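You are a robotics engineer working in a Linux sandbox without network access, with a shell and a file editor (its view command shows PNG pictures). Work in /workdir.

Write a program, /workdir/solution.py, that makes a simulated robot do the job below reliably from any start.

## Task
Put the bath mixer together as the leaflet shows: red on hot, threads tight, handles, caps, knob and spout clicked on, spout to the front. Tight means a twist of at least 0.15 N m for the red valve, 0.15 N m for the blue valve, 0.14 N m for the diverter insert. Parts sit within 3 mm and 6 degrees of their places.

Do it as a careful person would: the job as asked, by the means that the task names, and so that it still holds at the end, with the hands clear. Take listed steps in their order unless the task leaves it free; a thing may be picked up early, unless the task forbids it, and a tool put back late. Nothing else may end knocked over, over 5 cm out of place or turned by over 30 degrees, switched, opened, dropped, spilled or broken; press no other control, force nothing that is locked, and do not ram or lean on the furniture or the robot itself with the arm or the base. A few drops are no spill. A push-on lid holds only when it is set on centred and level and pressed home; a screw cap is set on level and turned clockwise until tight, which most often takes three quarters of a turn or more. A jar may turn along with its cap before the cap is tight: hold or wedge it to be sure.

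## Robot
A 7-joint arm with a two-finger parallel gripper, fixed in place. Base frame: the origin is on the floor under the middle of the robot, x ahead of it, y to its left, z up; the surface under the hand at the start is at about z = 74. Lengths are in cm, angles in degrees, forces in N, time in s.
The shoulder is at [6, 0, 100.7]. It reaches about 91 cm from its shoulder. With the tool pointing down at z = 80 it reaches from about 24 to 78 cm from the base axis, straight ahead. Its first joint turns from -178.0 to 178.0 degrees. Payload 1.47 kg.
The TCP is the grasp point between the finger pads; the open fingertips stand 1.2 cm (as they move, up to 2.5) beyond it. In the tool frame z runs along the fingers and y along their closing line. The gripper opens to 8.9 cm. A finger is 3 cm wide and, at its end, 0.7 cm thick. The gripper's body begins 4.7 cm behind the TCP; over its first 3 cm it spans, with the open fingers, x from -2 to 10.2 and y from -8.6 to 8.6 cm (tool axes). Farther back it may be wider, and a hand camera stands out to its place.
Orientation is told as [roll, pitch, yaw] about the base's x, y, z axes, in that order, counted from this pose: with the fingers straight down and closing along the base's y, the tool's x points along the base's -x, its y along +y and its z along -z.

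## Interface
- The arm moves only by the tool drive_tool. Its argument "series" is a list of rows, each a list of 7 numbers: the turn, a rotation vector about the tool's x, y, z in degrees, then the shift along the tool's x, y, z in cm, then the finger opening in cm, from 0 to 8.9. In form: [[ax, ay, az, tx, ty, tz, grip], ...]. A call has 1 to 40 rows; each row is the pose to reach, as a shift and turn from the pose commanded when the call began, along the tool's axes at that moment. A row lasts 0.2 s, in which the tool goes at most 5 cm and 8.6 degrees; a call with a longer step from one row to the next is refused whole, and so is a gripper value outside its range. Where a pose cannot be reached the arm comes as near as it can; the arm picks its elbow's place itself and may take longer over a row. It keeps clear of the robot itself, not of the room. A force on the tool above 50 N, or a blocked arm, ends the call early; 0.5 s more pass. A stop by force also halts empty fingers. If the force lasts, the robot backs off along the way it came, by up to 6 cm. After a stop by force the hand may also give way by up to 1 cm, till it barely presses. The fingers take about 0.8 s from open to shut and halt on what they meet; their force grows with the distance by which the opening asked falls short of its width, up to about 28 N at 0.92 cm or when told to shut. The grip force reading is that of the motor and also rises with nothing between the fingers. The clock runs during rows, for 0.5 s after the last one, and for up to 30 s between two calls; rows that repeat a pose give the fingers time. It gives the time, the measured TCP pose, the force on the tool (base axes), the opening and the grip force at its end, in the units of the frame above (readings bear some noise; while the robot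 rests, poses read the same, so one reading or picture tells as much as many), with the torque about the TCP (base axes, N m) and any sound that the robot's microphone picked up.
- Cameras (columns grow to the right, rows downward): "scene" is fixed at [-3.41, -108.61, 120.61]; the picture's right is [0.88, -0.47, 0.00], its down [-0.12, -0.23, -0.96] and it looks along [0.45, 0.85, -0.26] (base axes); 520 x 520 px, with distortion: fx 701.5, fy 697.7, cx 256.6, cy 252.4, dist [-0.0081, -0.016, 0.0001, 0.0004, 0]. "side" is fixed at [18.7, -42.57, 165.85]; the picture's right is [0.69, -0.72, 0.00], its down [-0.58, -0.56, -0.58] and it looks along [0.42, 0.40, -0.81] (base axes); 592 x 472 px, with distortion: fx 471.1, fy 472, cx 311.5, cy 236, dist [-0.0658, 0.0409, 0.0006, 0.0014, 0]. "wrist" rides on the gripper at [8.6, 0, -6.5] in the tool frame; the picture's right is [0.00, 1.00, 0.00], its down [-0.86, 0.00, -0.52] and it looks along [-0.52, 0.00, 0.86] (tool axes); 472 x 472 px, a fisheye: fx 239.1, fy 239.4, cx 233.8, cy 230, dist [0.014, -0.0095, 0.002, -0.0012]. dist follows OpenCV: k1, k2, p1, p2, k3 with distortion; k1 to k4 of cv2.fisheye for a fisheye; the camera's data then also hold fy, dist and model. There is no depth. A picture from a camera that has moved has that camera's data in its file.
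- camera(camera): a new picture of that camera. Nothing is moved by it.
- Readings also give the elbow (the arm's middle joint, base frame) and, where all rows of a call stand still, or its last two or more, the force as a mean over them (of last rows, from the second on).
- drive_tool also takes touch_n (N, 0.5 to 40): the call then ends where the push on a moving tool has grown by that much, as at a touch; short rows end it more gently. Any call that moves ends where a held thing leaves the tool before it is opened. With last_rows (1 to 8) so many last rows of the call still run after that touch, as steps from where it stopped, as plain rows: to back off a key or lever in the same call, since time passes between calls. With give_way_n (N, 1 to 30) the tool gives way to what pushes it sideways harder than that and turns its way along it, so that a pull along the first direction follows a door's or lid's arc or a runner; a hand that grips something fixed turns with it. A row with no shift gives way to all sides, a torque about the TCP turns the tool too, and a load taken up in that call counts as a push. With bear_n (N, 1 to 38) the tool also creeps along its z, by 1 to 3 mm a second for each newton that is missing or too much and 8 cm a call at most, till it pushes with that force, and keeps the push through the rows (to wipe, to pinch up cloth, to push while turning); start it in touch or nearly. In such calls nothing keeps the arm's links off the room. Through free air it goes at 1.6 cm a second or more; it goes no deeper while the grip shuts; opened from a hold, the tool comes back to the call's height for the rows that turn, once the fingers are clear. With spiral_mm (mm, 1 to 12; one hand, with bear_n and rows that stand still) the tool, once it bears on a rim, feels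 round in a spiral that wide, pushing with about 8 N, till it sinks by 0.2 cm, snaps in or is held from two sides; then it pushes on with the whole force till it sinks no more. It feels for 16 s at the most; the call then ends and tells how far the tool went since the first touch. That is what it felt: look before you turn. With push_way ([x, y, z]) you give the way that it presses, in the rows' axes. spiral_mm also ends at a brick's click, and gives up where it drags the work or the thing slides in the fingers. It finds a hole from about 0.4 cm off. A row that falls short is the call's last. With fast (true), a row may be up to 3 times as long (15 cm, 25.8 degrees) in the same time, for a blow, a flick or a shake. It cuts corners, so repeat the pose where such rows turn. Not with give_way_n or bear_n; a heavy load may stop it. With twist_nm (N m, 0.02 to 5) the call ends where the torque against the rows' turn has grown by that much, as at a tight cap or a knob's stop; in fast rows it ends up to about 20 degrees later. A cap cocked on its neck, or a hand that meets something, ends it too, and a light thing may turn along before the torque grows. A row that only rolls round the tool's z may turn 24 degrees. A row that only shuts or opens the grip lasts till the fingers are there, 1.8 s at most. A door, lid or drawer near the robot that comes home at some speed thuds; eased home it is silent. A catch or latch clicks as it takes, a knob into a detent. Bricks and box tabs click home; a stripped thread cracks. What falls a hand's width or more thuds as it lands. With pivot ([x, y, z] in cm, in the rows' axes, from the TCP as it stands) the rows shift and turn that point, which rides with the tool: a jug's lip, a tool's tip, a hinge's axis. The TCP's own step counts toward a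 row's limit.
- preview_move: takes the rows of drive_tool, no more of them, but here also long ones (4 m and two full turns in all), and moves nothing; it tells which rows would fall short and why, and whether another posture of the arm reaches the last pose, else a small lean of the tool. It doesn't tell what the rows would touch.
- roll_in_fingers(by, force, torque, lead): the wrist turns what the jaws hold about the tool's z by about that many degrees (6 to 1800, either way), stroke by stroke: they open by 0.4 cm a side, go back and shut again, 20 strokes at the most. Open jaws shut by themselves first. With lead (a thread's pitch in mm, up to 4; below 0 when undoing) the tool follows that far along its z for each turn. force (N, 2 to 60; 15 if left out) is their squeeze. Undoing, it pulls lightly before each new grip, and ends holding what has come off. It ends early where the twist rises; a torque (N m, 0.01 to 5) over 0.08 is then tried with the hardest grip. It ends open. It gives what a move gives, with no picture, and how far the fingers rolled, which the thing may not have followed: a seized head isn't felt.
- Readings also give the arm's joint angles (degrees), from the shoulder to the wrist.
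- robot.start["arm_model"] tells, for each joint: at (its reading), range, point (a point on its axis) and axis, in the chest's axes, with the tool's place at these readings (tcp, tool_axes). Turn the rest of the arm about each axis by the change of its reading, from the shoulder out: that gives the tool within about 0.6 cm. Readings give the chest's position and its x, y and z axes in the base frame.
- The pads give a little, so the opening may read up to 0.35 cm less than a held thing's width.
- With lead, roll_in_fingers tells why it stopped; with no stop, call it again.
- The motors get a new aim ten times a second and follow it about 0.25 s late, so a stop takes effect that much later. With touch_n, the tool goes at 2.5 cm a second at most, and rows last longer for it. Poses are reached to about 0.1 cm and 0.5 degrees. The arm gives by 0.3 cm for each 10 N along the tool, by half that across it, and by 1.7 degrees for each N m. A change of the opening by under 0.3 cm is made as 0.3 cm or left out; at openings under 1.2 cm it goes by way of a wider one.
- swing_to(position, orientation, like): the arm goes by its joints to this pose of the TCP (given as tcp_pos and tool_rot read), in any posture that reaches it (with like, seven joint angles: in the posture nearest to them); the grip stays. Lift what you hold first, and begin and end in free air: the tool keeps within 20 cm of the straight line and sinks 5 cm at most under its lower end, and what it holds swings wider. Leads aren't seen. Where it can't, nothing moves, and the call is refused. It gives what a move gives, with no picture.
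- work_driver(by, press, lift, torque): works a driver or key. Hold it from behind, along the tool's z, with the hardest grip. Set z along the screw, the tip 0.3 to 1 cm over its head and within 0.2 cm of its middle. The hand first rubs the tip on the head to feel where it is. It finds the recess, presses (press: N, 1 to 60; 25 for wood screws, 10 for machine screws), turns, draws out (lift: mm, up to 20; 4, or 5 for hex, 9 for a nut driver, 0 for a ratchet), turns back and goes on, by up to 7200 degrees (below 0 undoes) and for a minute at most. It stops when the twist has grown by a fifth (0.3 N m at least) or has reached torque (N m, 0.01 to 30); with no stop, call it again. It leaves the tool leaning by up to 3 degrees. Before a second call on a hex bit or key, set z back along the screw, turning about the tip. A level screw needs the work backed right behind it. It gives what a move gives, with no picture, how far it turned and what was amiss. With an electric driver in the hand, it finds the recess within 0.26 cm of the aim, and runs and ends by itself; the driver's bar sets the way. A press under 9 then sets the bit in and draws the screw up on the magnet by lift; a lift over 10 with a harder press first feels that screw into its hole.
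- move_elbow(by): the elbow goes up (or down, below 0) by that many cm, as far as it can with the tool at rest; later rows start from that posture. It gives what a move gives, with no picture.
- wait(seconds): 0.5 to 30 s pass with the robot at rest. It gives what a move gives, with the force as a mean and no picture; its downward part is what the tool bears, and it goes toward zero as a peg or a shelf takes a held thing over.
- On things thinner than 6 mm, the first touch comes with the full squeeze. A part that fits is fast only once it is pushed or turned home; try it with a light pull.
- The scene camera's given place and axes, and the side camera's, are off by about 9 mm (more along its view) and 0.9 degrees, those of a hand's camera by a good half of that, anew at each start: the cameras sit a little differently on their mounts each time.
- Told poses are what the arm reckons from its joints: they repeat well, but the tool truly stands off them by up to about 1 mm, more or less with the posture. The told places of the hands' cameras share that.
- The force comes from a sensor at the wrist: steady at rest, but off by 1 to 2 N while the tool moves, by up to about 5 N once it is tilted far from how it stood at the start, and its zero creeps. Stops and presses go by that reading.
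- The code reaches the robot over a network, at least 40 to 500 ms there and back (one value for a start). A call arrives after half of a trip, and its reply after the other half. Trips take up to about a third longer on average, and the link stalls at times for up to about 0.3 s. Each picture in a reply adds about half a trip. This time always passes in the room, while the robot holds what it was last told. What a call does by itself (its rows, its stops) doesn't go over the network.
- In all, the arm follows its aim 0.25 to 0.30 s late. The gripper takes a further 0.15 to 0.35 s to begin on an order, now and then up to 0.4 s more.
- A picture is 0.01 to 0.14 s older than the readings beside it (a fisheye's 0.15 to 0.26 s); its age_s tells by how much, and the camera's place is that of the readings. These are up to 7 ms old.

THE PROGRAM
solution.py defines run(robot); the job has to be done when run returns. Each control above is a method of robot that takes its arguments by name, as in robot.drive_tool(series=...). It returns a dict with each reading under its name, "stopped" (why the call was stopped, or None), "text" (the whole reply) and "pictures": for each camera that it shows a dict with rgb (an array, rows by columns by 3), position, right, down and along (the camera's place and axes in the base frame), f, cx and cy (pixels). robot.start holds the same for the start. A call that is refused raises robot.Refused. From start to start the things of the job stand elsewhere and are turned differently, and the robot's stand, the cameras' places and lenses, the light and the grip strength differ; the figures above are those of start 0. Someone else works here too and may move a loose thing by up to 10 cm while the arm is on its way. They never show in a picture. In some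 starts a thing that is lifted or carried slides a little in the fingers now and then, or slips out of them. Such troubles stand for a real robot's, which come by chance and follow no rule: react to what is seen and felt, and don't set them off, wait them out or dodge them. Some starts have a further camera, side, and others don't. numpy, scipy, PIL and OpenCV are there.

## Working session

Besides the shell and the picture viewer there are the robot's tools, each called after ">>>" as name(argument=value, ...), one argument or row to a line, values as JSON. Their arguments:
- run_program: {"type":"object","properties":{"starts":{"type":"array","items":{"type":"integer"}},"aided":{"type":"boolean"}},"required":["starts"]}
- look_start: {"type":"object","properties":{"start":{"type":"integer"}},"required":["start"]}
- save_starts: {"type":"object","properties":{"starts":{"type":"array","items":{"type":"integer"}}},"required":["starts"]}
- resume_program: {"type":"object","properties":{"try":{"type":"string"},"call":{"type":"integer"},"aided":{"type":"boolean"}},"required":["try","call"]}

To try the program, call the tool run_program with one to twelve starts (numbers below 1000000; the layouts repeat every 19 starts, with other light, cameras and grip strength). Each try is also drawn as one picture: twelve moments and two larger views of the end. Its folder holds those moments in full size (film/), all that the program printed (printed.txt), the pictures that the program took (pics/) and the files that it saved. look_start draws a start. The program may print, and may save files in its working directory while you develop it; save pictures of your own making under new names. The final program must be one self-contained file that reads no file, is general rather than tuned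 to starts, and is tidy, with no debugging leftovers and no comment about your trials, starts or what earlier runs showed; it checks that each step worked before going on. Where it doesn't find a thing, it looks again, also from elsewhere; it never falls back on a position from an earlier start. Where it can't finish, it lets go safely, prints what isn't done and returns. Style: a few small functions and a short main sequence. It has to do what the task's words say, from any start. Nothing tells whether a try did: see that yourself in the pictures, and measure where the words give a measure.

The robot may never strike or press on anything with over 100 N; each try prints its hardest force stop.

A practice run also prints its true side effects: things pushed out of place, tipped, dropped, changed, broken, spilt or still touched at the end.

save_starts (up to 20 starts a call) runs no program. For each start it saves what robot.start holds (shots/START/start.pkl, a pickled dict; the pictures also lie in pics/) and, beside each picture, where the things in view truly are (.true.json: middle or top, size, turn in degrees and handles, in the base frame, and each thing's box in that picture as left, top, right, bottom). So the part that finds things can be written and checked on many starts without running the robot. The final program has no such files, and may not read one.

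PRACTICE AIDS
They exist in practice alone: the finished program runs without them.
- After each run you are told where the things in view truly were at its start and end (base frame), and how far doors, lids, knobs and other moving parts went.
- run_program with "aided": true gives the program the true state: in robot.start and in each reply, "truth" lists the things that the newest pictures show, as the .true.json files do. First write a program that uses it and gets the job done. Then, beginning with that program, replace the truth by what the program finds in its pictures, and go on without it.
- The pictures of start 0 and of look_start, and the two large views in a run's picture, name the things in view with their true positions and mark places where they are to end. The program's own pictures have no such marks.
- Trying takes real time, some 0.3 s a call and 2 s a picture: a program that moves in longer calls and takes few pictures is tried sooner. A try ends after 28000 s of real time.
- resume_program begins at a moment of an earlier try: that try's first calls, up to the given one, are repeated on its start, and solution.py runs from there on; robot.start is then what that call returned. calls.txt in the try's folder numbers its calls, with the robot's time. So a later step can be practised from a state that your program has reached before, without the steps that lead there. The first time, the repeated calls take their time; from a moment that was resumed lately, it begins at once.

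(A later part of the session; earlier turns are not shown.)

```bash
cd /workdir/runs; grep -v "found" 018_start6/log.txt | cut -c1-220
```

```text
22/24 calib 800 188 [ 0.28  0.42 -0.44  0.03  0.29 -0.4 ]
31/40 calib 1818 532 [ 0.27  0.35 -0.21  0.08  0.32 -0.34]
31/40 mixer [ 61.93 -10.97  74.  ] -0.06308660834481503 mount [ 0.27  0.35 -0.21] [ 0.08  0.32 -0.34]
31/40 ===== red valve
31/40 plan 7.13 [48.75 17.58 76.99] yaw -34 lean -15 roll 0 open 4.2 -> [60.14 -3.47 85.11] yaw -0 lean 75 roll 0
34/54 spot v10 0.62 moved [-0.08 -0.03  0.  ] true-est [ 0.07 -0.    0.  ] tilt 90 yaw 177.0
37/58 spot v11 0.62 moved [-0.09  0.03  0.  ] true-est [ 0.14 -0.05  0.  ] tilt 90 yaw 177.0
39/60 gripped v12 o 2.77 true-est [ 0.13 -0.05  0.  ] tilt 90 yaw -122.0 
41/62 lifted v13 o 2.77 true-est [ 0.11 -0.1  -0.02] tilt 90 yaw -179.0 
46/71 above v14 o 2.77 true-est [-0.    0.    0.17] tilt 0 yaw -180.0 
48/73 touched v15 o 2.77 true-est [-0.   -0.    0.22] tilt 0 yaw -180.0 from goal [ 0.06 -0.02 -0.22]
56/150    reply [61.95, -3.48, 86.28] [0.1, 0.1, 0.0] 4.13  {'fingers rolled': 1090.0, 'strokes': 7}
57/186    reply [61.94, -3.52, 86.12] [-0.1, 0.1, 0.1] 4.13 the twist at the wrist rose to the torque asked for {'fingers rolled': 320.0, 'strokes': 4}
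58/186 true [([62.0, -3.5, 83.9], -180.0, 0)]
60/189 ===== blue valve
60/189 plan 7.2 [47.98 27.41 76.99] yaw 122 lean -15 roll 0 open 4.2 -> [ 60.19 -18.    85.11] yaw -15 lean 75 roll 0
65/198 spot v16 0.57 moved [-0.1   0.15  0.  ] true-est [ 0.1  -0.12  0.  ] tilt 90 yaw -28.0
68/202 spot v17 0.63 moved [ 0.16 -0.29  0.  ] true-est [-0.07  0.17  0.  ] tilt 90 yaw -28.0
70/203 gripped v18 o 2.77 true-est [-0.06  0.17 -0.  ] tilt 90 yaw -149.0 
72/205 lifted v19 o 2.77 true-est [-0.07  0.2   0.07] tilt 90 yaw -140.0 
74/209    reply [47.84, 27.56, 93.03] [-0.5, 0.8, 0.3] 8.89  {'heard': 'thud'}
95/232 aside 5.76 [61.61 29.07 77.63] yaw 185 lean -14 roll -15 open 4.2 -> [40.49 18.24 77.63] yaw 30 lean -14 roll -15
98/245 spot v27 0.67 moved [-0.14 -0.03  0.  ] true-est [0.16 0.01 0.  ] tilt 90 yaw 95.0
101/249 spot v28 0.7 moved [0.04 0.01 0.  ] true-est [0.12 0.04 0.  ] tilt 90 yaw 95.0
103/251 gripped v29 o 2.57 true-est [ 0.11  0.06 -0.  ] tilt 90 yaw 95.0 
105/252 lifted v30 o 2.54 true-est [ 0.09 -0.04 -0.02] tilt 90 yaw 95.0 
109/260    reply [40.6, 18.21, 77.74] [0.2, -1.1, -0.1] 2.54 stopped in row 8: the force on the tool changed by as much as was asked; the commanded pose now lies on the row's line, as far along as the tool got {'stopped 
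111/263 plan 7.09 [40.15 18.8  76.99] yaw 30 lean 15 roll -0 open 4.2 -> [ 60.37 -17.57  85.11] yaw 150 lean -75 roll 0
114/266 spot v31 0.65 moved [-0.01 -0.03  0.  ] true-est [0.03 0.01 0.  ] tilt 90 yaw -62.0
117/270 spot v32 0.69 moved [ 0.03 -0.04  0.  ] true-est [0.01 0.02 0.  ] tilt 90 yaw -62.0
119/272 gripped v33 o 2.77 true-est [ 0.01  0.03 -0.  ] tilt 90 yaw 119.0 
121/273 lifted v34 o 2.77 true-est [-0.08  0.03 -0.03] tilt 90 yaw 119.0 
126/282 above v35 o 2.77 true-est [0.07 0.03 0.01] tilt 0 yaw -31.0 
127/284    reply [60.4, -17.6, 85.04] [-2.5, 2.7, 1.7] 2.77 stopped in row 7: the force on the tool changed by as much as was asked; the commanded pose now lies on the row's line, as far along as the tool got {'stopped i
128/285    reply [60.4, -17.6, 85.04] [-2.5, 2.5, 1.6] 2.77 stopped in row 2: the force on the tool changed by as much as was asked; the commanded pose now lies on the row's line, as far along as the tool got {'stopped i
129/285 touched v36 o 2.77 true-est [0.03 0.01 0.06] tilt 0 yaw -30.0 from goal [ 0.06 -0.05 -0.06]
137/364    reply [61.99, -18.5, 86.26] [0.1, 0.2, 0.0] 3.59  {'fingers rolled': 1100.0, 'strokes': 7}
138/400    reply [61.95, -18.48, 86.09] [0.1, 0.3, 0.4] 3.63 the twist at the wrist rose to the torque asked for {'fingers rolled': 310.0, 'strokes': 4}
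139/400 true [([62.0, -18.5, 83.9], -30.0, 0)]
141/403 ===== insert
141/403 plan 7.99 [55.6  34.68 77.18] yaw -16 lean 30 roll -0 open 4.1 -> [ 64.6  -10.97  85.51] yaw 180 lean -60 roll 0
146/410 spot v37 0.53 moved [-0.06 -0.1   0.  ] true-est [-0.    0.1  -0.05] tilt 90 yaw -17.0
149/413 spot v38 0.53 moved [ 0.01 -0.02  0.  ] true-est [-0.02  0.08 -0.05] tilt 90 yaw -17.0
151/415 gripped v39 o 2.5 true-est [-0.01  0.02 -0.05] tilt 90 yaw 79.0 
153/417 lifted v40 o 2.5 true-est [ 0.03  0.05 -0.03] tilt 90 yaw 75.0 
158/425 above v41 o 2.5 true-est [-0.02  0.05 -0.1 ] tilt 1 yaw -180.0 
159/427    reply [64.57, -10.98, 85.58] [-0.4, 2.7, 1.7] 2.5 stopped in row 6: the force on the tool changed by as much as was asked; the commanded pose now lies on the row's line, as far along as the tool got {'stopped 
160/428    reply [64.57, -10.98, 85.57] [-0.7, 2.8, 1.9] 2.5 stopped in row 2: the force on the tool changed by as much as was asked; the commanded pose now lies on the row's line, as far along as the tool got {'stopped 
161/428 touched v42 o 2.5 true-est [ 0.03 -0.02 -0.09] tilt 0 yaw -180.0 from goal [ 0.06 -0.01  0.09]
169/512    reply [66.65, -10.95, 86.08] [0.1, 0.2, 0.3] 3.71 the twist at the wrist rose to the torque asked for {'fingers rolled': 1040.0, 'strokes': 8}
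170/512 true [([66.6, -11.0, 83.6], -176.0, 0)]
172/515 ===== red shroud
172/515 plan 0.91 [45.84  8.04 76.73] yaw 15 lean 0 roll 0 open 5.7 -> [61.94 -3.47 85.53] yaw -0 lean 0 roll 0
176/521 spot v43 0.91 moved [0.03 0.03 0.  ] true-est [0.04 0.03 0.  ] tilt 0 yaw 158.0
179/525 spot v44 0.91 moved [-0.04 -0.05  0.  ] true-est [0.07 0.08 0.  ] tilt 0 yaw 158.0
181/527 gripped v45 o 4.06 true-est [-0.   -0.01  0.  ] tilt 0 yaw 157.0 
183/529 lifted v46 o 4.06 true-est [ 0.05  0.05 -0.03] tilt 0 yaw 157.0 
187/533 above v47 o 4.06 true-est [ 0.06  0.02 -0.05] tilt 0 yaw 142.0 
188/536    reply [61.99, -3.46, 85.57] [0.3, 0.1, 0.6] 4.06 stopped in row 13: the force on the tool changed by as much as was asked; the commanded pose now lies on the row's line, as far along as the tool got {'stopped 
189/538    reply [62.02, -3.46, 85.57] [-0.1, 0.5, 0.5] 4.06 stopped in row 2: the force on the tool changed by as much as was asked; the commanded pose now lies on the row's line, as far along as the tool got {'stopped 
190/538 touched v48 o 4.06 true-est [0.02 0.06 0.03] tilt 0 yaw 142.0 from goal [ 0.05  0.01 -0.03]
192/540 ===== blue shroud
192/540 plan 2.55 [75.11 29.93 76.99] yaw 30 lean 15 roll 0 open 5.7 -> [ 62.27 -18.56  85.79] yaw -15 lean 15 roll 0
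197/548 spot v49 0.88 moved [-0.01  0.09  0.  ] true-est [0.02 0.06 0.  ] tilt 0 yaw 32.0
200/552 spot v50 0.94 moved [-0.04  0.01  0.  ] true-est [0.06 0.05 0.  ] tilt 0 yaw 32.0
202/554 gripped v51 o 4.1 true-est [0.02 0.01 0.  ] tilt 0 yaw 32.0 
204/555 lifted v52 o 4.1 true-est [ 0.04  0.06 -0.02] tilt 0 yaw 32.0 
209/563 above v53 o 4.1 true-est [0.09 0.05 0.05] tilt 0 yaw -13.0 
210/566    reply [62.37, -18.57, 85.83] [-0.3, 0.9, 1.4] 4.1 stopped in row 13: the force on the tool changed by as much as was asked; the commanded pose now lies on the row's line, as far along as the tool got {'stopped
211/567    reply [62.4, -18.58, 85.83] [-0.5, 1.3, 1.0] 4.1 stopped in row 2: the force on the tool changed by as much as was asked; the commanded pose now lies on the row's line, as far along as the tool got {'stopped i
212/567 touched v54 o 4.1 true-est [ 0.09 -0.03  0.01] tilt 0 yaw -13.0 from goal [ 0.09 -0.01 -0.01]
214/570 ===== red handle
214/570 plan 1.03 [ 52.63 -40.61  76.91] yaw -55 lean 0 roll 0 open 6.3 -> [61.94 -3.47 88.11] yaw -45 lean 0 roll 0
219/578 spot v55 0.75 moved [-0.05  0.07  0.  ] true-est [ 0.13 -0.05  0.  ] tilt 0 yaw -100.0
222/581 spot v56 0.11 moved [-0.25 -0.77  0.  ] true-est [ 0.09 -4.98  0.  ] tilt 0 yaw -101.0
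245/607 plan 1.03 [ 52.35 -46.21  76.91] yaw -56 lean 0 roll 0 open 6.3 -> [61.94 -3.47 88.11] yaw -45 lean 0 roll 0
249/618 spot v64 0.75 moved [-0.04 -0.04  0.  ] true-est [ 0.1  -0.05  0.  ] tilt 0 yaw -101.0
252/622 spot v65 0.7 moved [0.   0.01 0.  ] true-est [ 0.1  -0.06  0.  ] tilt 0 yaw -101.0
254/624 gripped v66 o 4.72 true-est [ 0.13 -0.05 -0.  ] tilt 0 yaw -100.0 
256/626 lifted v67 o 4.72 true-est [ 0.13 -0.07  0.  ] tilt 0 yaw -100.0 
261/632 above v68 o 4.72 true-est [ 0.07 -0.02 -0.01] tilt 1 yaw -90.0 
262/633    reply [61.91, -3.43, 89.5] [-0.8, 0.5, -0.2] 4.72 stopped in row 5: the force on the tool changed by as much as was asked; the commanded pose now lies on the row's line, as far along as the tool got {'stopped 
263/634    reply [61.9, -3.4, 89.48] [-0.4, 0.6, -0.2] 4.72 stopped in row 2: the force on the tool changed by as much as was asked; the commanded pose now lies on the row's line, as far along as the tool got {'stopped i
264/634 touched v69 o 4.72 true-est [ 0.16 -0.06 -0.03] tilt 1 yaw -89.0 from goal [0.01 0.03 1.33]
265/638    reply [61.83, -3.34, 88.26] [-0.1, 0.4, 2.2] 4.72 stopped in row 3: it sank and bears again, or is held from two sides; the commanded pose is now the measured one {'the tool went since the first touch': [-0.09
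266/638 spiralled v70 o 4.72 true-est [ 0.16 -0.14  0.09] tilt 3 yaw -89.0 from goal [-0.1   0.12  0.11]
271/646    reply [62.0, -3.46, 90.39] [0.0, 0.2, 1.1] 0.0 stopped in row 8: the force on the tool changed by as much as was asked; the commanded pose now lies on the row's line, as far along as the tool got {'stopped in 
272/648    reply [61.98, -3.47, 90.39] [0.1, 0.2, 1.0] 0.0 stopped in row 3: the force on the tool changed by as much as was asked; the commanded pose now lies on the row's line, as far along as the tool got {'stopped in
273/649    reply [62.02, -3.48, 90.39] [0.0, 0.1, 0.9] 0.0 stopped in row 3: the force on the tool changed by as much as was asked; the commanded pose now lies on the row's line, as far along as the tool got {'stopped in
273/649 press 10 0.16 
274/650    reply [62.02, -3.48, 90.39] [-0.4, 0.3, 0.8] 0.0 stopped in row 4: the force on the tool changed by as much as was asked; the commanded pose now lies on the row's line, as far along as the tool got {'stopped i
274/650 press 16 0.16 
275/652    reply [62.04, -3.48, 90.39] [-0.7, 0.4, 1.9] 0.0 stopped in row 4: the force on the tool changed by as much as was asked; the commanded pose now lies on the row's line, as far along as the tool got {'stopped i
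275/652 press 22 0.16 
276/653    reply [62.04, -3.49, 90.39] [-1.6, 0.4, 3.4] 0.0 stopped in row 5: the force on the tool changed by as much as was asked; the commanded pose now lies on the row's line, as far along as the tool got {'stopped i
276/653 press 28 0.16 
277/655    reply [62.0, -3.49, 90.27] [0.2, 0.3, 1.2] 0.0 stopped in row 6: the force on the tool changed by as much as was asked; the commanded pose now lies on the row's line, as far along as the tool got {'heard': 'sn
277/655 press 34 0.04 snap
278/655 true [([62.0, -3.5, 86.5], -89.0, 0)]
279/656 ===== blue handle
279/656 plan 2.23 [ 69.12 -43.73  76.96] yaw -6 lean 15 roll 0 open 6.3 -> [ 61.68 -18.23  88.16] yaw -45 lean 15 roll 0
282/661 spot v71 0.73 moved [ 0.03 -0.01  0.  ] true-est [0.02 0.08 0.  ] tilt 0 yaw -51.0
285/666 spot v72 0.71 moved [-0.01  0.02  0.  ] true-est [0.03 0.06 0.  ] tilt 0 yaw -51.0
287/668 gripped v73 o 4.68 true-est [ 0.03 -0.01  0.  ] tilt 0 yaw -51.0 
289/670 lifted v74 o 4.68 true-est [ 0.08  0.04 -0.03] tilt 0 yaw -51.0 
294/676 above v75 o 4.68 true-est [ 0.03 -0.02 -0.05] tilt 0 yaw -90.0 
295/678    reply [61.69, -18.22, 88.29] [-0.4, 1.1, 0.8] 4.68 stopped in row 8: the force on the tool changed by as much as was asked; the commanded pose now lies on the row's line, as far along as the tool got {'stopped
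296/680    reply [61.72, -18.22, 88.29] [-0.7, 1.1, 1.1] 4.68 stopped in row 3: the force on the tool changed by as much as was asked; the commanded pose now lies on the row's line, as far along as the tool got {'stopped
297/680 touched v76 o 4.68 true-est [ 0.03 -0.02 -0.05] tilt 0 yaw -90.0 from goal [ 0.05 -0.    0.15]
303/690    reply [61.92, -18.51, 90.38] [0.1, 0.1, 1.4] 0.0 stopped in row 8: the force on the tool changed by as much as was asked; the commanded pose now lies on the row's line, as far along as the tool got {'stopped i
304/691    reply [61.91, -18.5, 90.38] [0.2, 0.1, 1.4] 0.0 stopped in row 2: the force on the tool changed by as much as was asked; the commanded pose now lies on the row's line, as far along as the tool got {'stopped in
305/692    reply [61.91, -18.51, 90.39] [0.0, 0.2, 1.1] 0.0 stopped in row 3: the force on the tool changed by as much as was asked; the commanded pose now lies on the row's line, as far along as the tool got {'stopped i
305/692 press 10 0.16 
306/694    reply [61.92, -18.52, 90.38] [-0.4, 0.3, 1.5] 0.0 stopped in row 4: the force on the tool changed by as much as was asked; the commanded pose now lies on the row's line, as far along as the tool got {'stopped 
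306/694 press 16 0.15 
307/695    reply [61.92, -18.53, 90.38] [-0.8, 0.3, 2.1] 0.0 stopped in row 4: the force on the tool changed by as much as was asked; the commanded pose now lies on the row's line, as far along as the tool got {'stopped 
307/695 press 22 0.15 
308/697    reply [61.92, -18.54, 90.27] [-0.7, 0.3, 2.0] 0.0 stopped in row 6: the force on the tool changed by as much as was asked; the commanded pose now lies on the row's line, as far along as the tool got {'heard': 
308/697 press 28 0.04 snap
309/697 true [([62.0, -18.5, 86.5], -89.0, 0)]
310/698 ===== red cap
310/698 plan 1.24 [46.5  -8.82 77.15] yaw -15 lean 0 roll 0 open 3.9 -> [61.94 -3.47 90.6 ] yaw -0 lean 0 roll 0
314/703 spot v77 0.83 moved [ 0.07 -0.13  0.  ] true-est [ 0.04 -0.05  0.  ] tilt 0 yaw 11.0
317/707 spot v78 0.76 moved [ 0.   -0.14  0.  ] true-est [0.04 0.09 0.  ] tilt 0 yaw 11.0
319/708 gripped v79 o 2.26 true-est [0.01 0.02 0.  ] tilt 0 yaw 11.0 
321/710 lifted v80 o 2.26 true-est [ 0.03 -0.01  0.02] tilt 0 yaw 11.0 
325/715 above v81 o 2.26 true-est [-0.01  0.06  0.02] tilt 0 yaw 26.0 
326/717    reply [62.01, -3.47, 90.52] [-0.1, 0.3, 0.7] 2.26 stopped in row 5: the force on the tool changed by as much as was asked; the commanded pose now lies on the row's line, as far along as the tool got {'stopped 
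327/718    reply [62.02, -3.48, 90.52] [0.0, 0.2, 1.1] 2.26 stopped in row 2: the force on the tool changed by as much as was asked; the commanded pose now lies on the row's line, as far along as the tool got {'stopped i
328/718 touched v82 o 2.26 true-est [-0.06  0.07 -0.03] tilt 0 yaw 26.0 from goal [ 0.12 -0.   -0.02]
329/720    reply [62.03, -3.48, 90.52] [0.1, 0.3, 0.4] 3.43  {'heard': 'snap'}
333/727    reply [61.94, -3.47, 91.49] [-0.2, 0.2, 1.0] 0.0 stopped in row 9: the force on the tool changed by as much as was asked; the commanded pose now lies on the row's line, as far along as the tool got {'stopped i
334/728    reply [61.94, -3.47, 91.5] [0.1, 0.3, 1.0] 0.0 stopped in row 3: the force on the tool changed by as much as was asked; the commanded pose now lies on the row's line, as far along as the tool got {'stopped in 
335/729    reply [61.94, -3.47, 91.5] [0.0, 0.2, 1.0] 0.0 stopped in row 3: the force on the tool changed by as much as was asked; the commanded pose now lies on the row's line, as far along as the tool got {'stopped in 
335/729 press 10 0.03 
336/730    reply [61.93, -3.46, 91.49] [-0.3, 0.2, 1.6] 0.0 stopped in row 4: the force on the tool changed by as much as was asked; the commanded pose now lies on the row's line, as far along as the tool got {'stopped i
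336/730 press 16 0.02 
337/732    reply [61.94, -3.46, 91.49] [-0.4, 0.2, 1.7] 0.0 stopped in row 4: the force on the tool changed by as much as was asked; the commanded pose now lies on the row's line, as far along as the tool got {'stopped i
337/732 press 22 0.02 
338/733    reply [61.92, -3.45, 91.49] [-1.9, 0.2, 4.1] 0.0 stopped in row 5: the force on the tool changed by as much as was asked; the commanded pose now lies on the row's line, as far along as the tool got {'stopped i
338/733 press 28 0.02 
339/735    reply [61.98, -3.46, 91.49] [-2.0, 0.8, 4.2] 0.0 stopped in row 6: the force on the tool changed by as much as was asked; the commanded pose now lies on the row's line, as far along as the tool got {'stopped i
339/735 press 34 0.02 
340/737    reply [62.06, -3.43, 91.5] [-3.3, 0.2, 5.2] 0.0 stopped in row 6: the force on the tool changed by as much as was asked; the commanded pose now lies on the row's line, as far along as the tool got {'stopped in
340/737 press 40 0.03 
341/737 true [([62.0, -3.4, 88.2], 26.0, 0)]
342/738 ===== blue cap
342/738 plan 3.69 [ 54.79 -23.83  77.15] yaw 225 lean 0 roll 0 open 3.9 -> [ 61.92 -18.47  90.6 ] yaw -0 lean 0 roll 0
346/748 spot v83 0.93 moved [-0.04 -0.04  0.  ] true-est [ 0.05 -0.03  0.  ] tilt 0 yaw 56.0
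349/752 spot v84 0.82 moved [-0.   -0.05  0.  ] true-est [0.06 0.02 0.  ] tilt 0 yaw 56.0
351/754 gripped v85 o 2.22 true-est [0.06 0.01 0.  ] tilt 0 yaw 56.0 
353/755 lifted v86 o 2.22 true-est [ 0.06  0.07 -0.05] tilt 0 yaw 56.0 
357/761 above v87 o 2.22 true-est [0.   0.01 0.02] tilt 0 yaw -168.0 
358/763    reply [61.97, -18.47, 90.61] [0.2, 0.0, 1.3] 2.22 stopped in row 5: the force on the tool changed by as much as was asked; the commanded pose now lies on the row's line, as far along as the tool got {'stopped 
359/764    reply [61.99, -18.47, 90.61] [0.1, 0.1, 1.6] 2.22 stopped in row 2: the force on the tool changed by as much as was asked; the commanded pose now lies on the row's line, as far along as the tool got {'stopped 
360/764 touched v88 o 2.22 true-est [-0.06 -0.02 -0.04] tilt 0 yaw -168.0 from goal [ 0.14 -0.01 -0.01]
365/772    reply [62.02, -18.47, 91.49] [0.2, 0.4, 3.2] 0.0 stopped in row 8: the force on the tool changed by as much as was asked; the commanded pose now lies on the row's line, as far along as the tool got {'heard': '
366/773    reply [62.01, -18.46, 91.49] [0.1, 0.3, 1.6] 0.0 stopped in row 3: the force on the tool changed by as much as was asked; the commanded pose now lies on the row's line, as far along as the tool got {'stopped i
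367/774    reply [62.02, -18.47, 91.49] [-0.2, 0.2, 1.8] 0.0 stopped in row 3: the force on the tool changed by as much as was asked; the commanded pose now lies on the row's line, as far along as the tool got {'stopped 
367/774 press 10 0.02 
368/776    reply [62.04, -18.47, 91.5] [0.0, 0.0, 1.4] 0.0 stopped in row 4: the force on the tool changed by as much as was asked; the commanded pose now lies on the row's line, as far along as the tool got {'stopped in
368/776 press 16 0.03 
369/777    reply [62.05, -18.47, 91.5] [0.4, 0.1, 2.2] 0.0 stopped in row 4: the force on the tool changed by as much as was asked; the commanded pose now lies on the row's line, as far along as the tool got {'stopped in
369/777 press 22 0.03 
370/779    reply [62.03, -18.47, 91.49] [-1.5, 0.7, 4.0] 0.0 stopped in row 6: the force on the tool changed by as much as was asked; the commanded pose now lies on the row's line, as far along as the tool got {'stopped 
370/779 press 28 0.02 
371/781    reply [62.01, -18.47, 91.49] [-2.0, 1.0, 4.7] 0.0 stopped in row 6: the force on the tool changed by as much as was asked; the commanded pose now lies on the row's line, as far along as the tool got {'stopped 
371/781 press 34 0.02 
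372/783    reply [62.04, -18.48, 91.5] [-2.6, 1.5, 5.6] 0.0 stopped in row 7: the force on the tool changed by as much as was asked; the commanded pose now lies on the row's line, as far along as the tool got {'stopped i
372/783 press 40 0.03 
373/783 true [([62.0, -18.5, 88.2], -168.0, 0)]
374/784 ===== ring
374/784 plan 2.81 [ 43.05 -20.2   76.65] yaw -30 lean 0 roll 0 open 5.5 -> [ 61.93 -10.97  84.25] yaw -30 lean 0 roll 0
378/790 spot v89 1.14 moved [-0.04 -0.1   0.  ] true-est [-0. -0.  0.] tilt 0 yaw -158.0
381/794 spot v90 1.09 moved [ 0.05 -0.02  0.  ] true-est [-0.06  0.02  0.  ] tilt 0 yaw -158.0
383/796 gripped v91 o 3.86 true-est [-0.08  0.01  0.  ] tilt 0 yaw -158.0 
385/798 lifted v92 o 3.86 true-est [-0.07  0.04 -0.03] tilt 0 yaw -158.0 
390/805 above v93 o 3.86 true-est [-0.02  0.07 -0.03] tilt 1 yaw -158.0 
391/807    reply [61.97, -10.99, 84.45] [1.2, 0.1, 1.7] 3.86 stopped in row 7: the force on the tool changed by as much as was asked; the commanded pose now lies on the row's line, as far along as the tool got {'stopped 
392/808    reply [61.97, -10.99, 84.45] [0.6, 0.1, 1.3] 3.86 stopped in row 2: the force on the tool changed by as much as was asked; the commanded pose now lies on the row's line, as far along as the tool got {'stopped 
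393/808 touched v94 o 3.86 true-est [-0.11  0.11 -0.02] tilt 0 yaw -158.0 from goal [ 0.08 -0.03  0.22]
395/811 ===== knob
395/811 plan 0.01 [59.11 26.11 77.29] yaw 30 lean 0 roll 0 open 4.0 -> [ 66.53 -10.97  87.59] yaw -15 lean 0 roll 0
400/818 spot v95 0.73 moved [ 0.01 -0.02  0.  ] true-est [-0.02  0.01  0.  ] tilt 0 yaw -94.0
403/822 spot v96 0.78 moved [0.05 0.01 0.  ] true-est [-0.07  0.    0.  ] tilt 0 yaw -94.0
405/824 gripped v97 o 2.3 true-est [-0.05 -0.02  0.  ] tilt 1 yaw -94.0 
407/825 lifted v98 o 2.3 true-est [-0.14  0.    0.01] tilt 1 yaw -94.0 
412/831 above v99 o 2.3 true-est [-0.12  0.09  0.01] tilt 1 yaw -139.0 
413/833    reply [66.52, -10.98, 88.5] [0.3, -0.1, 0.9] 2.3 stopped in row 6: the force on the tool changed by as much as was asked; the commanded pose now lies on the row's line, as far along as the tool got {'stopped i
414/834    reply [66.51, -10.98, 87.86] [0.2, -0.2, 1.6] 2.3 stopped in row 4: the force on the tool changed by as much as was asked; the commanded pose now lies on the row's line, as far along as the tool got {'stopped 
415/835    reply [66.51, -10.98, 87.86] [0.3, 0.1, 1.7] 2.3 stopped in row 3: the force on the tool changed by as much as was asked; the commanded pose now lies on the row's line, as far along as the tool got {'stopped i
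416/835 touched v100 o 2.3 true-est [-0.05  0.09  0.03] tilt 5 yaw -139.0 from goal [ 0.02 -0.01  0.27]
417/843    reply [66.7, -10.98, 87.8] [-0.3, 0.4, 1.3] 2.3 stopped in row 3: it sank and bears again, or is held from two sides; the commanded pose is now the measured one {'the tool went since the first touch': [0.17, 0
418/843 spiralled v101 o 2.3 true-est [-0.12  0.01 -0.01] tilt 0 yaw -140.0 from goal [ 0.19 -0.04  0.21]
423/851    reply [66.66, -10.99, 89.37] [0.7, 0.0, 2.2] 0.0 stopped in row 7: the force on the tool changed by as much as was asked; the commanded pose now lies on the row's line, as far along as the tool got {'stopped i
424/852    reply [66.58, -11.01, 89.38] [0.2, 0.3, 1.7] 0.0 stopped in row 3: the force on the tool changed by as much as was asked; the commanded pose now lies on the row's line, as far along as the tool got {'stopped i
425/853    reply [66.67, -11.0, 89.38] [0.0, 0.3, 2.0] 0.0 stopped in row 3: the force on the tool changed by as much as was asked; the commanded pose now lies on the row's line, as far along as the tool got {'stopped in
425/853 press 10 0.25 
426/855    reply [66.63, -10.99, 89.38] [-0.2, 0.1, 1.8] 0.0 stopped in row 4: the force on the tool changed by as much as was asked; the commanded pose now lies on the row's line, as far along as the tool got {'stopped 
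426/855 press 16 0.25 
427/856    reply [66.72, -11.02, 89.27] [0.4, 0.2, 1.5] 0.0 stopped in row 5: the force on the tool changed by as much as was asked; the commanded pose now lies on the row's line, as far along as the tool got {'heard': '
427/856 press 22 0.14 snap
428/856 true [([66.6, -11.0, 85.6], -140.0, 0)]
429/858 ===== spout
429/858 plan 0.03 [ 60.45 -31.47  85.7 ] yaw -0 lean 0 roll 0 open 3.6 -> [ 60.43 -10.97  91.8 ] yaw -0 lean 0 roll 0
433/864 spot v102 0.9 moved [-0.02 -0.04  0.  ] true-est [ 0.07 -0.01  0.  ] tilt 0 yaw -91.0
436/867 spot v103 0.88 moved [-0.04  0.03  0.  ] true-est [0.11 0.06 0.  ] tilt 0 yaw -91.0
438/869 gripped v104 o 1.99 true-est [0.1  0.01 0.  ] tilt 0 yaw -91.0 
440/870 lifted v105 o 1.99 true-est [ 0.09  0.   -0.04] tilt 0 yaw -91.0 
445/876 above v106 o 1.99 true-est [ 0.16 -0.06 -0.07] tilt 0 yaw -90.0 
446/879    reply [60.52, -10.99, 91.9] [-0.5, 0.6, 1.4] 1.99 stopped in row 8: the force on the tool changed by as much as was asked; the commanded pose now lies on the row's line, as far along as the tool got {'stopped 
447/880    reply [60.51, -11.0, 91.9] [-0.2, 0.3, 1.2] 1.99 stopped in row 2: the force on the tool changed by as much as was asked; the commanded pose now lies on the row's line, as far along as the tool got {'stopped i
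448/880 touched v107 o 1.99 true-est [ 0.16  0.03 -0.05] tilt 0 yaw -89.0 from goal [ 0.01 -0.04  0.05]
456/891    reply [59.57, -10.95, 94.03] [-0.1, 0.2, 2.6] 0.0 stopped in row 4: the force on the tool changed by as much as was asked; the commanded pose now lies on the row's line, as far along as the tool got {'stopped 
456/891 press 10 -0.5 
457/892    reply [59.56, -10.95, 93.98] [0.3, 0.3, 3.8] 0.0 stopped in row 4: the force on the tool changed by as much as was asked; the commanded pose now lies on the row's line, as far along as the tool got {'heard': '
457/892 press 16 -0.55 snap
458/892 true [([58.0, -11.0, 86.5], -89.0, 0)]
```

View /workdir/runs/018_start6/film.png

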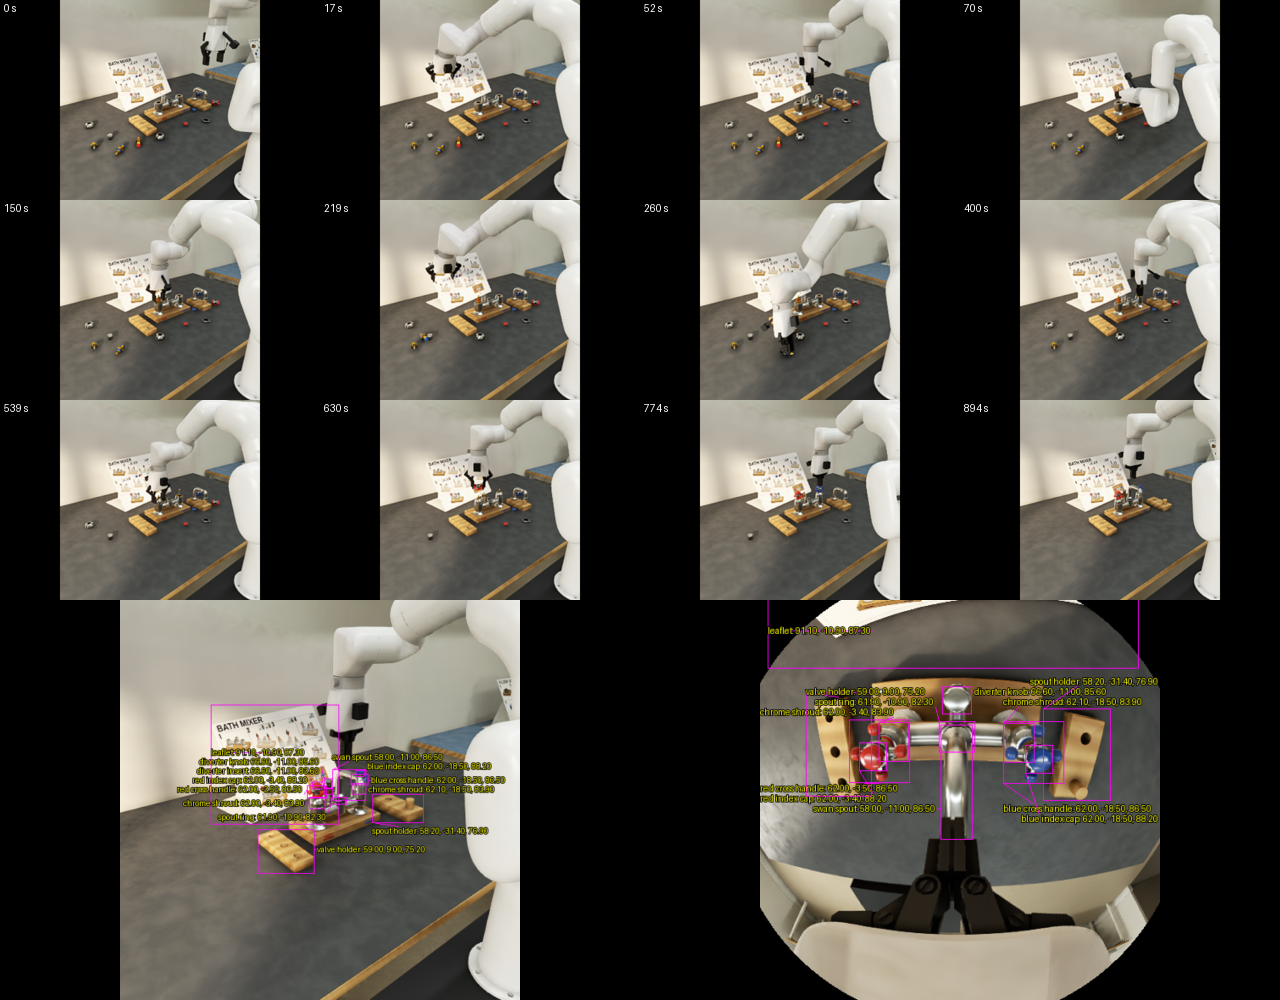

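```bash
cd /workdir; cat > lg.sh <<'E'
#!/bin/bash
# lg.sh dir [from-regex] [n]
grep -v " found \| calib " /workdir/runs/$1/log.txt | sed "s/stopped in row [0-9]*: the force on the tool changed.*tool got//; s/'stopped in row [0-9]*': '[^']*',* *//" | grep -v "reply.* {}$" | sed 's/true-est/e/; s/  */ /g' | cut -c1-200 | awk -v p="${2:-.}" 'f||$0~p{f=1;print}' | head -${3:-400}
E
chmod +x lg.sh; ./lg.sh 018_start0; echo; ./lg.sh 018_start2; echo; ./lg.sh 018_start1 "blue valve" 60
```

```text
31/38 mixer [61.99 -0.98 74. ] -0.09833877386216129 mount [-0.77 -0.07 0.98] [0.08 0.46 0.09]
31/38 ===== red valve
31/38 plan 7.21 [48.84 27.42 76.99] yaw -61 lean -15 roll 0 open 4.2 -> [60.21 6.52 85.11] yaw -0 lean 75 roll 0
34/52 spot v10 0.68 moved [-0.09 0.12 0. ] e [ 0.04 -0.2 0. ] tilt 90 yaw 149.0
37/56 spot v11 0.68 moved [ 0.01 -0.15 0. ] e [ 0.03 -0.05 0. ] tilt 90 yaw 149.0
39/58 gripped v12 o 2.75 e [ 0.06 -0.03 0. ] tilt 90 yaw 29.0 
41/59 lifted v13 o 2.75 e [ 0.05 -0.03 -0.01] tilt 90 yaw -27.0 
43/63 reply [48.7, 27.52, 92.95] [-0.3, -0.5, 0.0] 8.87 {'heard': 'thud'}
64/86 plan 7.15 [46.67 24.19 76.99] yaw 74 lean -15 roll 0 open 4.2 -> [60.21 6.52 85.11] yaw -0 lean 75 roll 0
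67/97 spot v21 0.66 moved [ 0. -0.2 0. ] e [-0.09 0.21 0. ] tilt 90 yaw -17.0
70/101 spot v22 0.7 moved [-0.07 0.14 0. ] e [-0.06 0.08 0. ] tilt 90 yaw -17.0
72/103 gripped v23 o 2.75 e [-0.07 0.11 0. ] tilt 90 yaw -16.0 
74/104 lifted v24 o 2.75 e [-0.01 0.05 0.05] tilt 90 yaw -16.0 
76/108 reply [46.72, 24.03, 93.02] [-0.2, -0.1, -0.8] 8.87 {'heard': 'thud'}
97/132 plan 7.12 [42.63 1.58 76.99] yaw -49 lean -15 roll 0 open 4.2 -> [60.21 6.52 85.11] yaw -0 lean 75 roll 0
100/142 spot v32 0.72 moved [-0.05 0.07 0. ] e [ 0.1 -0.15 0. ] tilt 90 yaw 41.0
103/146 spot v33 0.69 moved [-0.04 -0.07 0. ] e [ 0.12 -0.09 0. ] tilt 90 yaw 41.0
105/148 gripped v34 o 2.75 e [ 0.08 -0. 0. ] tilt 90 yaw 41.0 
107/150 lifted v35 o 2.75 e [ 0.13 -0.05 -0.03] tilt 90 yaw 41.0 
109/154 reply [42.71, 1.68, 96.03] [0.1, -0.8, 0.2] 8.87 {'heard': 'thud'}
130/180 aside 5.17 [40.86 37.26 77.63] yaw 62 lean -14 roll 15 open 4.2 -> [41.24 1.85 77.63] yaw 180 lean -14 roll 15
133/193 spot v43 0.66 moved [-0.1 -0.04 0. ] e [0.07 0.07 0. ] tilt 90 yaw -30.0
136/197 spot v44 0.72 moved [ 0.05 -0.13 0. ] e [0.02 0.19 0. ] tilt 90 yaw -30.0
138/200 gripped v45 o 2.52 e [0.1 0.15 0.03] tilt 90 yaw -29.0 
140/201 lifted v46 o 2.52 e [0.07 0.14 0.02] tilt 90 yaw -28.0 
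146/213 plan 7.1 [40.09 2.5 76.99] yaw -0 lean 15 roll -0 open 4.2 -> [60.27 6.99 85.11] yaw 165 lean -75 roll 0
149/218 spot v47 0.7 moved [0.04 0.11 0. ] e [-0.14 -0.07 0. ] tilt 90 yaw 91.0
152/221 spot v48 0.69 moved [-0.14 -0.06 0. ] e [ 0. -0.04 0. ] tilt 90 yaw 91.0
154/223 gripped v49 o 2.75 e [-0. 0.08 -0. ] tilt 90 yaw 91.0 

31/54 mixer [ 62.08 -10.86 74. ] 0.2628864068361818 mount [-0.26 0.3 -1.08] [-0.25 -0.17 -0.1 ]
31/54 ===== red valve
31/54 aside 1.61 [ 73.39 -16.73 76.78] yaw -52 lean 0 roll 0 open 3.5 -> [40.59 29.15 76.78] yaw 240 lean 0 roll 0
34/70 spot v10 0.7 moved [-0.09 0.04 0. ] e [ 0.01 -0.17 0. ] tilt 90 yaw 158.0
37/75 spot v11 0.63 moved [-0.11 0.06 0. ] e [ 0.1 -0.24 0. ] tilt 90 yaw 158.0
39/77 gripped v12 o 2.73 e [ 0.11 -0.21 -0. ] tilt 90 yaw 38.0 
41/80 lifted v13 o 2.73 e [ 0.11 -0.21 0.04] tilt 90 yaw 38.0 
47/94 plan 7.14 [40.3 28.65 76.99] yaw 60 lean 15 roll -0 open 4.2 -> [60.31 -2.9 85.11] yaw 165 lean -75 roll 0
50/102 spot v14 0.69 moved [ 0.01 -0.07 0. ] e [-0.08 -0.05 0. ] tilt 90 yaw 149.0
53/107 spot v15 0.75 moved [-0.05 -0.03 0. ] e [-0.04 -0.01 0. ] tilt 90 yaw 149.0
55/110 gripped v16 o 2.75 e [-0.07 -0. -0. ] tilt 90 yaw 150.0 
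57/112 lifted v17 o 2.75 e [ 0.02 -0.06 0.02] tilt 90 yaw 148.0 
79/148 plan 7.2 [45.34 29.34 76.99] yaw 129 lean -15 roll 0 open 4.2 -> [60.25 -3.37 85.11] yaw 0 lean 75 roll 0
82/160 spot v25 0.03 moved [-0.08 0.47 0. ] e [ 4.15 -8.79 0. ] tilt 90 yaw -142.0
104/194 aside 4.94 [50.12 21.64 77.63] yaw -50 lean -14 roll 15 open 4.2 -> [39.76 29.68 77.63] yaw 45 lean -14 roll 15
107/206 spot v33 0.73 moved [-0.08 0.08 0. ] e [ 0.02 -0.2 0. ] tilt 90 yaw -142.0
110/211 spot v34 0.7 moved [-0.11 0.12 0. ] e [ 0.12 -0.33 0. ] tilt 90 yaw -142.0
112/214 gripped v35 o 2.53 e [ 0.2 -0.23 0.1 ] tilt 90 yaw 40.0 
114/217 lifted v36 o 2.53 e [ 0.16 -0.3 0.08] tilt 90 yaw 40.0 
120/231 plan 7.1 [40.21 29.21 76.99] yaw 45 lean 15 roll -0 open 4.2 -> [60.31 -2.9 85.11] yaw 165 lean -75 roll 0
123/235 spot v37 0.71 moved [0.19 0.4 0. ] e [-0.01 -0.09 0. ] tilt 90 yaw -46.0
126/240 spot v38 0.75 moved [-0.03 -0.05 0. ] e [ 0.02 -0.03 0. ] tilt 90 yaw -46.0
128/242 gripped v39 o 2.75 e [ 0. -0.02 -0. ] tilt 90 yaw -98.0 
130/245 lifted v40 o 2.75 e [0.01 0.02 0.04] tilt 90 yaw -97.0 
152/279 plan 7.15 [36.49 33.07 76.99] yaw 26 lean 15 roll -0 open 4.2 -> [60.31 -2.9 85.11] yaw 165 lean -75 roll 0
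155/293 spot v48 0.68 moved [-0.02 -0.03 0. ] e [-0.04 -0.12 0. ] tilt 90 yaw 116.0
158/298 spot v49 0.74 moved [ 0.01 -0.03 0. ] e [-0.06 -0.08 0. ] tilt 90 yaw 116.0
160/301 gripped v50 o 2.75 e [-0.05 0.01 0. ] tilt 90 yaw 116.0 
162/303 lifted v51 o 2.75 e [-0.03 -0. 0.03] tilt 90 yaw 116.0 

78/208 ===== blue valve
78/208 aside 2.12 [76.88 -7.71 77. ] yaw 138 lean -15 roll -0 open 4.2 -> [40.75 29.75 77. ] yaw 45 lean -15 roll -0
83/218 spot v20 0.73 moved [-0.07 0.12 0. ] e [ 0.24 -0.17 0. ] tilt 90 yaw 168.0
86/222 spot v21 0.78 moved [ 0.17 -0.07 0. ] e [ 0.07 -0.1 0. ] tilt 90 yaw 168.0
88/224 gripped v22 o 2.76 e [ 0.08 -0.09 0. ] tilt 90 yaw -70.0 
90/225 lifted v23 o 2.76 e [ 0.02 -0.07 -0.05] tilt 90 yaw -66.0 
93/232 reply [40.96, 29.98, 77.01] [0.0, 0.3, 0.4] 2.76 "}
95/235 plan 7.1 [40.21 29.21 76.99] yaw 45 lean 15 roll -0 open 4.2 -> [ 60.34 -17.59 85.11] yaw 150 lean -75 roll 0
98/238 spot v24 0.71 moved [-0.02 0.08 0. ] e [ 0.01 -0.07 0. ] tilt 90 yaw 134.0
101/242 spot v25 0.67 moved [0.1 0.03 0. ] e [-0.07 -0.12 0. ] tilt 90 yaw 134.0
103/243 gripped v26 o 2.76 e [-0.04 -0.15 0. ] tilt 90 yaw -16.0 
126/269 plan 7.27 [40.92 24.49 76.99] yaw -14 lean 15 roll -0 open 4.2 -> [ 60.34 -17.59 85.11] yaw 150 lean -75 roll 0
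129/281 spot v34 0.61 moved [-0.03 0. 0. ] e [ 0.13 -0.03 0. ] tilt 90 yaw 76.0
132/284 spot v35 0.64 moved [ 0.08 -0.09 0. ] e [0.04 0.03 0. ] tilt 90 yaw 76.0
134/286 gripped v36 o 2.76 e [ 0.03 0.03 -0. ] tilt 90 yaw 76.0 
136/288 lifted v37 o 2.76 e [-0.05 -0.01 0.03] tilt 90 yaw 76.0 
141/298 above v38 o 2.76 e [-0.04 -0.01 0.04] tilt 1 yaw -150.0 
142/300 reply [60.45, -17.57, 85.07] [-0.3, -0.2, 0.7] 2.76 "}
143/301 reply [60.45, -17.57, 85.07] [0.2, -0.3, 0.8] 2.76 "}
144/301 touched v39 o 2.76 e [-0.04 -0. 0.03] tilt 0 yaw -148.0 from goal [ 0.15 -0.02 -0.03]
152/379 reply [62.01, -18.51, 86.27] [0.1, -0.2, -0.1] 3.59 {'fingers rolled': 1100.0, 'strokes': 7}
153/414 reply [62.0, -18.53, 86.09] [-0.2, -0.3, 0.1] 3.59 the twist at the wrist rose to the torque asked for {'fingers rolled': 310.0, 'strokes': 4}
154/414 true [([62.0, -18.5, 83.9], -148.0, 0)]
156/417 ===== insert
156/417 plan 7.94 [63.3 5.82 77.18] yaw -19 lean 30 roll -0 open 4.1 -> [ 64.58 -11. 85.51] yaw 180 lean -60 roll 0
161/423 spot v40 0.71 moved [-0.01 0.08 0. ] e [ 0. 0.03 -0.05] tilt 90 yaw -19.0
164/426 spot v41 0.6 moved [ 0.03 -0. 0. ] e [-0.02 0.07 -0.05] tilt 90 yaw -19.0
166/428 gripped v42 o 2.47 e [-0.03 -0.05 -0.05] tilt 90 yaw -106.0 
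168/430 lifted v43 o 2.47 e [-0.01 0.02 -0.01] tilt 90 yaw -104.0 
173/438 above v44 o 2.47 e [ 0.05 0.01 -0.01] tilt 1 yaw 179.0 
174/440 reply [64.57, -11.02, 85.57] [-0.3, -0.5, 0.5] 2.47 "}
175/441 reply [64.57, -11.02, 85.57] [-0.6, -0.4, 0.5] 2.47 "}
176/441 touched v45 o 2.47 e [ 0.05 0.02 -0.06] tilt 0 yaw 178.0 from goal [ 0.05 -0.01 0.06]
184/525 reply [66.6, -11.05, 85.95] [-0.3, -0.5, 0.3] 3.72 the twist at the wrist rose to the torque asked for {'fingers rolled': 1031.0, 'strokes': 8}
185/525 true [([66.6, -11.0, 83.6], -179.0, 0)]
187/527 ===== red shroud
187/527 plan 0.91 [62.58 31.84 76.73] yaw 30 lean 0 roll 0 open 5.7 -> [61.93 -3.5 85.53] yaw -0 lean 0 roll 0
190/532 spot v46 0.98 moved [ 0.02 -0.03 0. ] e [ 0.1 -0.01 0. ] tilt 0 yaw 178.0
193/536 spot v47 0.96 moved [0.03 0. 0. ] e [ 0.07 -0.01 0. ] tilt 0 yaw 178.0
195/538 gripped v48 o 4.08 e [-0.02 -0.03 -0. ] tilt 0 yaw 177.0 
197/540 lifted v49 o 4.08 e [ 0.06 -0.04 -0.04] tilt 0 yaw 177.0 
199/542 reply [64.54, 6.2, 90.56] [-0.1, -3.8, 2.3] 1.64 the held thing left the tool; the commanded pose is now the measured one {'heard': 'thud'}
221/567 plan 0.91 [69.42 13.95 76.73] yaw 15 lean 0 roll 0 open 5.7 -> [61.93 -3.5 85.53] yaw -0 lean 0 roll 0
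224/576 spot v57 0.98 moved [ 0.02 -0.08 0. ] e [0.06 0.13 0. ] tilt 0 yaw 118.0
227/580 spot v58 0.96 moved [0.02 0.06 0. ] e [0.04 0.07 0. ] tilt 0 yaw 118.0
229/582 gripped v59 o 3.95 e [0.03 0.02 0. ] tilt 0 yaw 119.0 
231/583 lifted v60 o 3.95 e [ 0.04 0.02 -0.01] tilt 0 yaw 119.0 
235/589 above v61 o 3.95 e [ 0.04 -0. -0.03] tilt 0 yaw 104.0 
236/592 reply [62.04, -3.5, 85.58] [-0.5, -0.6, 0.4] 3.95 "}
237/593 reply [62.06, -3.5, 85.58] [-0.5, -0.5, 0.4] 3.95 "}
238/593 touched v62 o 3.95 e [ 0.06 -0. 0.02] tilt 0 yaw 104.0 from goal [ 0.11 0. -0.02]
240/596 ===== blue shroud
240/596 plan 0.91 [45.04 18.38 76.73] yaw 30 lean 0 roll 0 open 5.7 -> [ 61.9 -18.5 85.53] yaw -15 lean 0 roll 0
245/603 spot v63 0.93 moved [-0.03 -0. 0. ] e [ 0.09 -0.08 0. ] tilt 0 yaw -48.0
248/607 spot v64 0.92 moved [ 0.1 -0.05 0. ] e [-0. -0.03 0. ] tilt 0 yaw -48.0
250/609 gripped v65 o 4.0 e [-0.06 -0.01 0. ] tilt 0 yaw -47.0 
252/610 lifted v66 o 4.0 e [-0.04 -0.03 -0.09] tilt 0 yaw -47.0 
256/616 above v67 o 4.0 e [-0.06 -0.05 0. ] tilt 0 yaw -93.0 
257/620 reply [61.93, -18.47, 85.47] [0.3, -0.5, 0.7] 4.0 "}
258/620 reply [61.93, -18.47, 85.47] [-0.7, -0.4, 0.9] 4.0 "}
```

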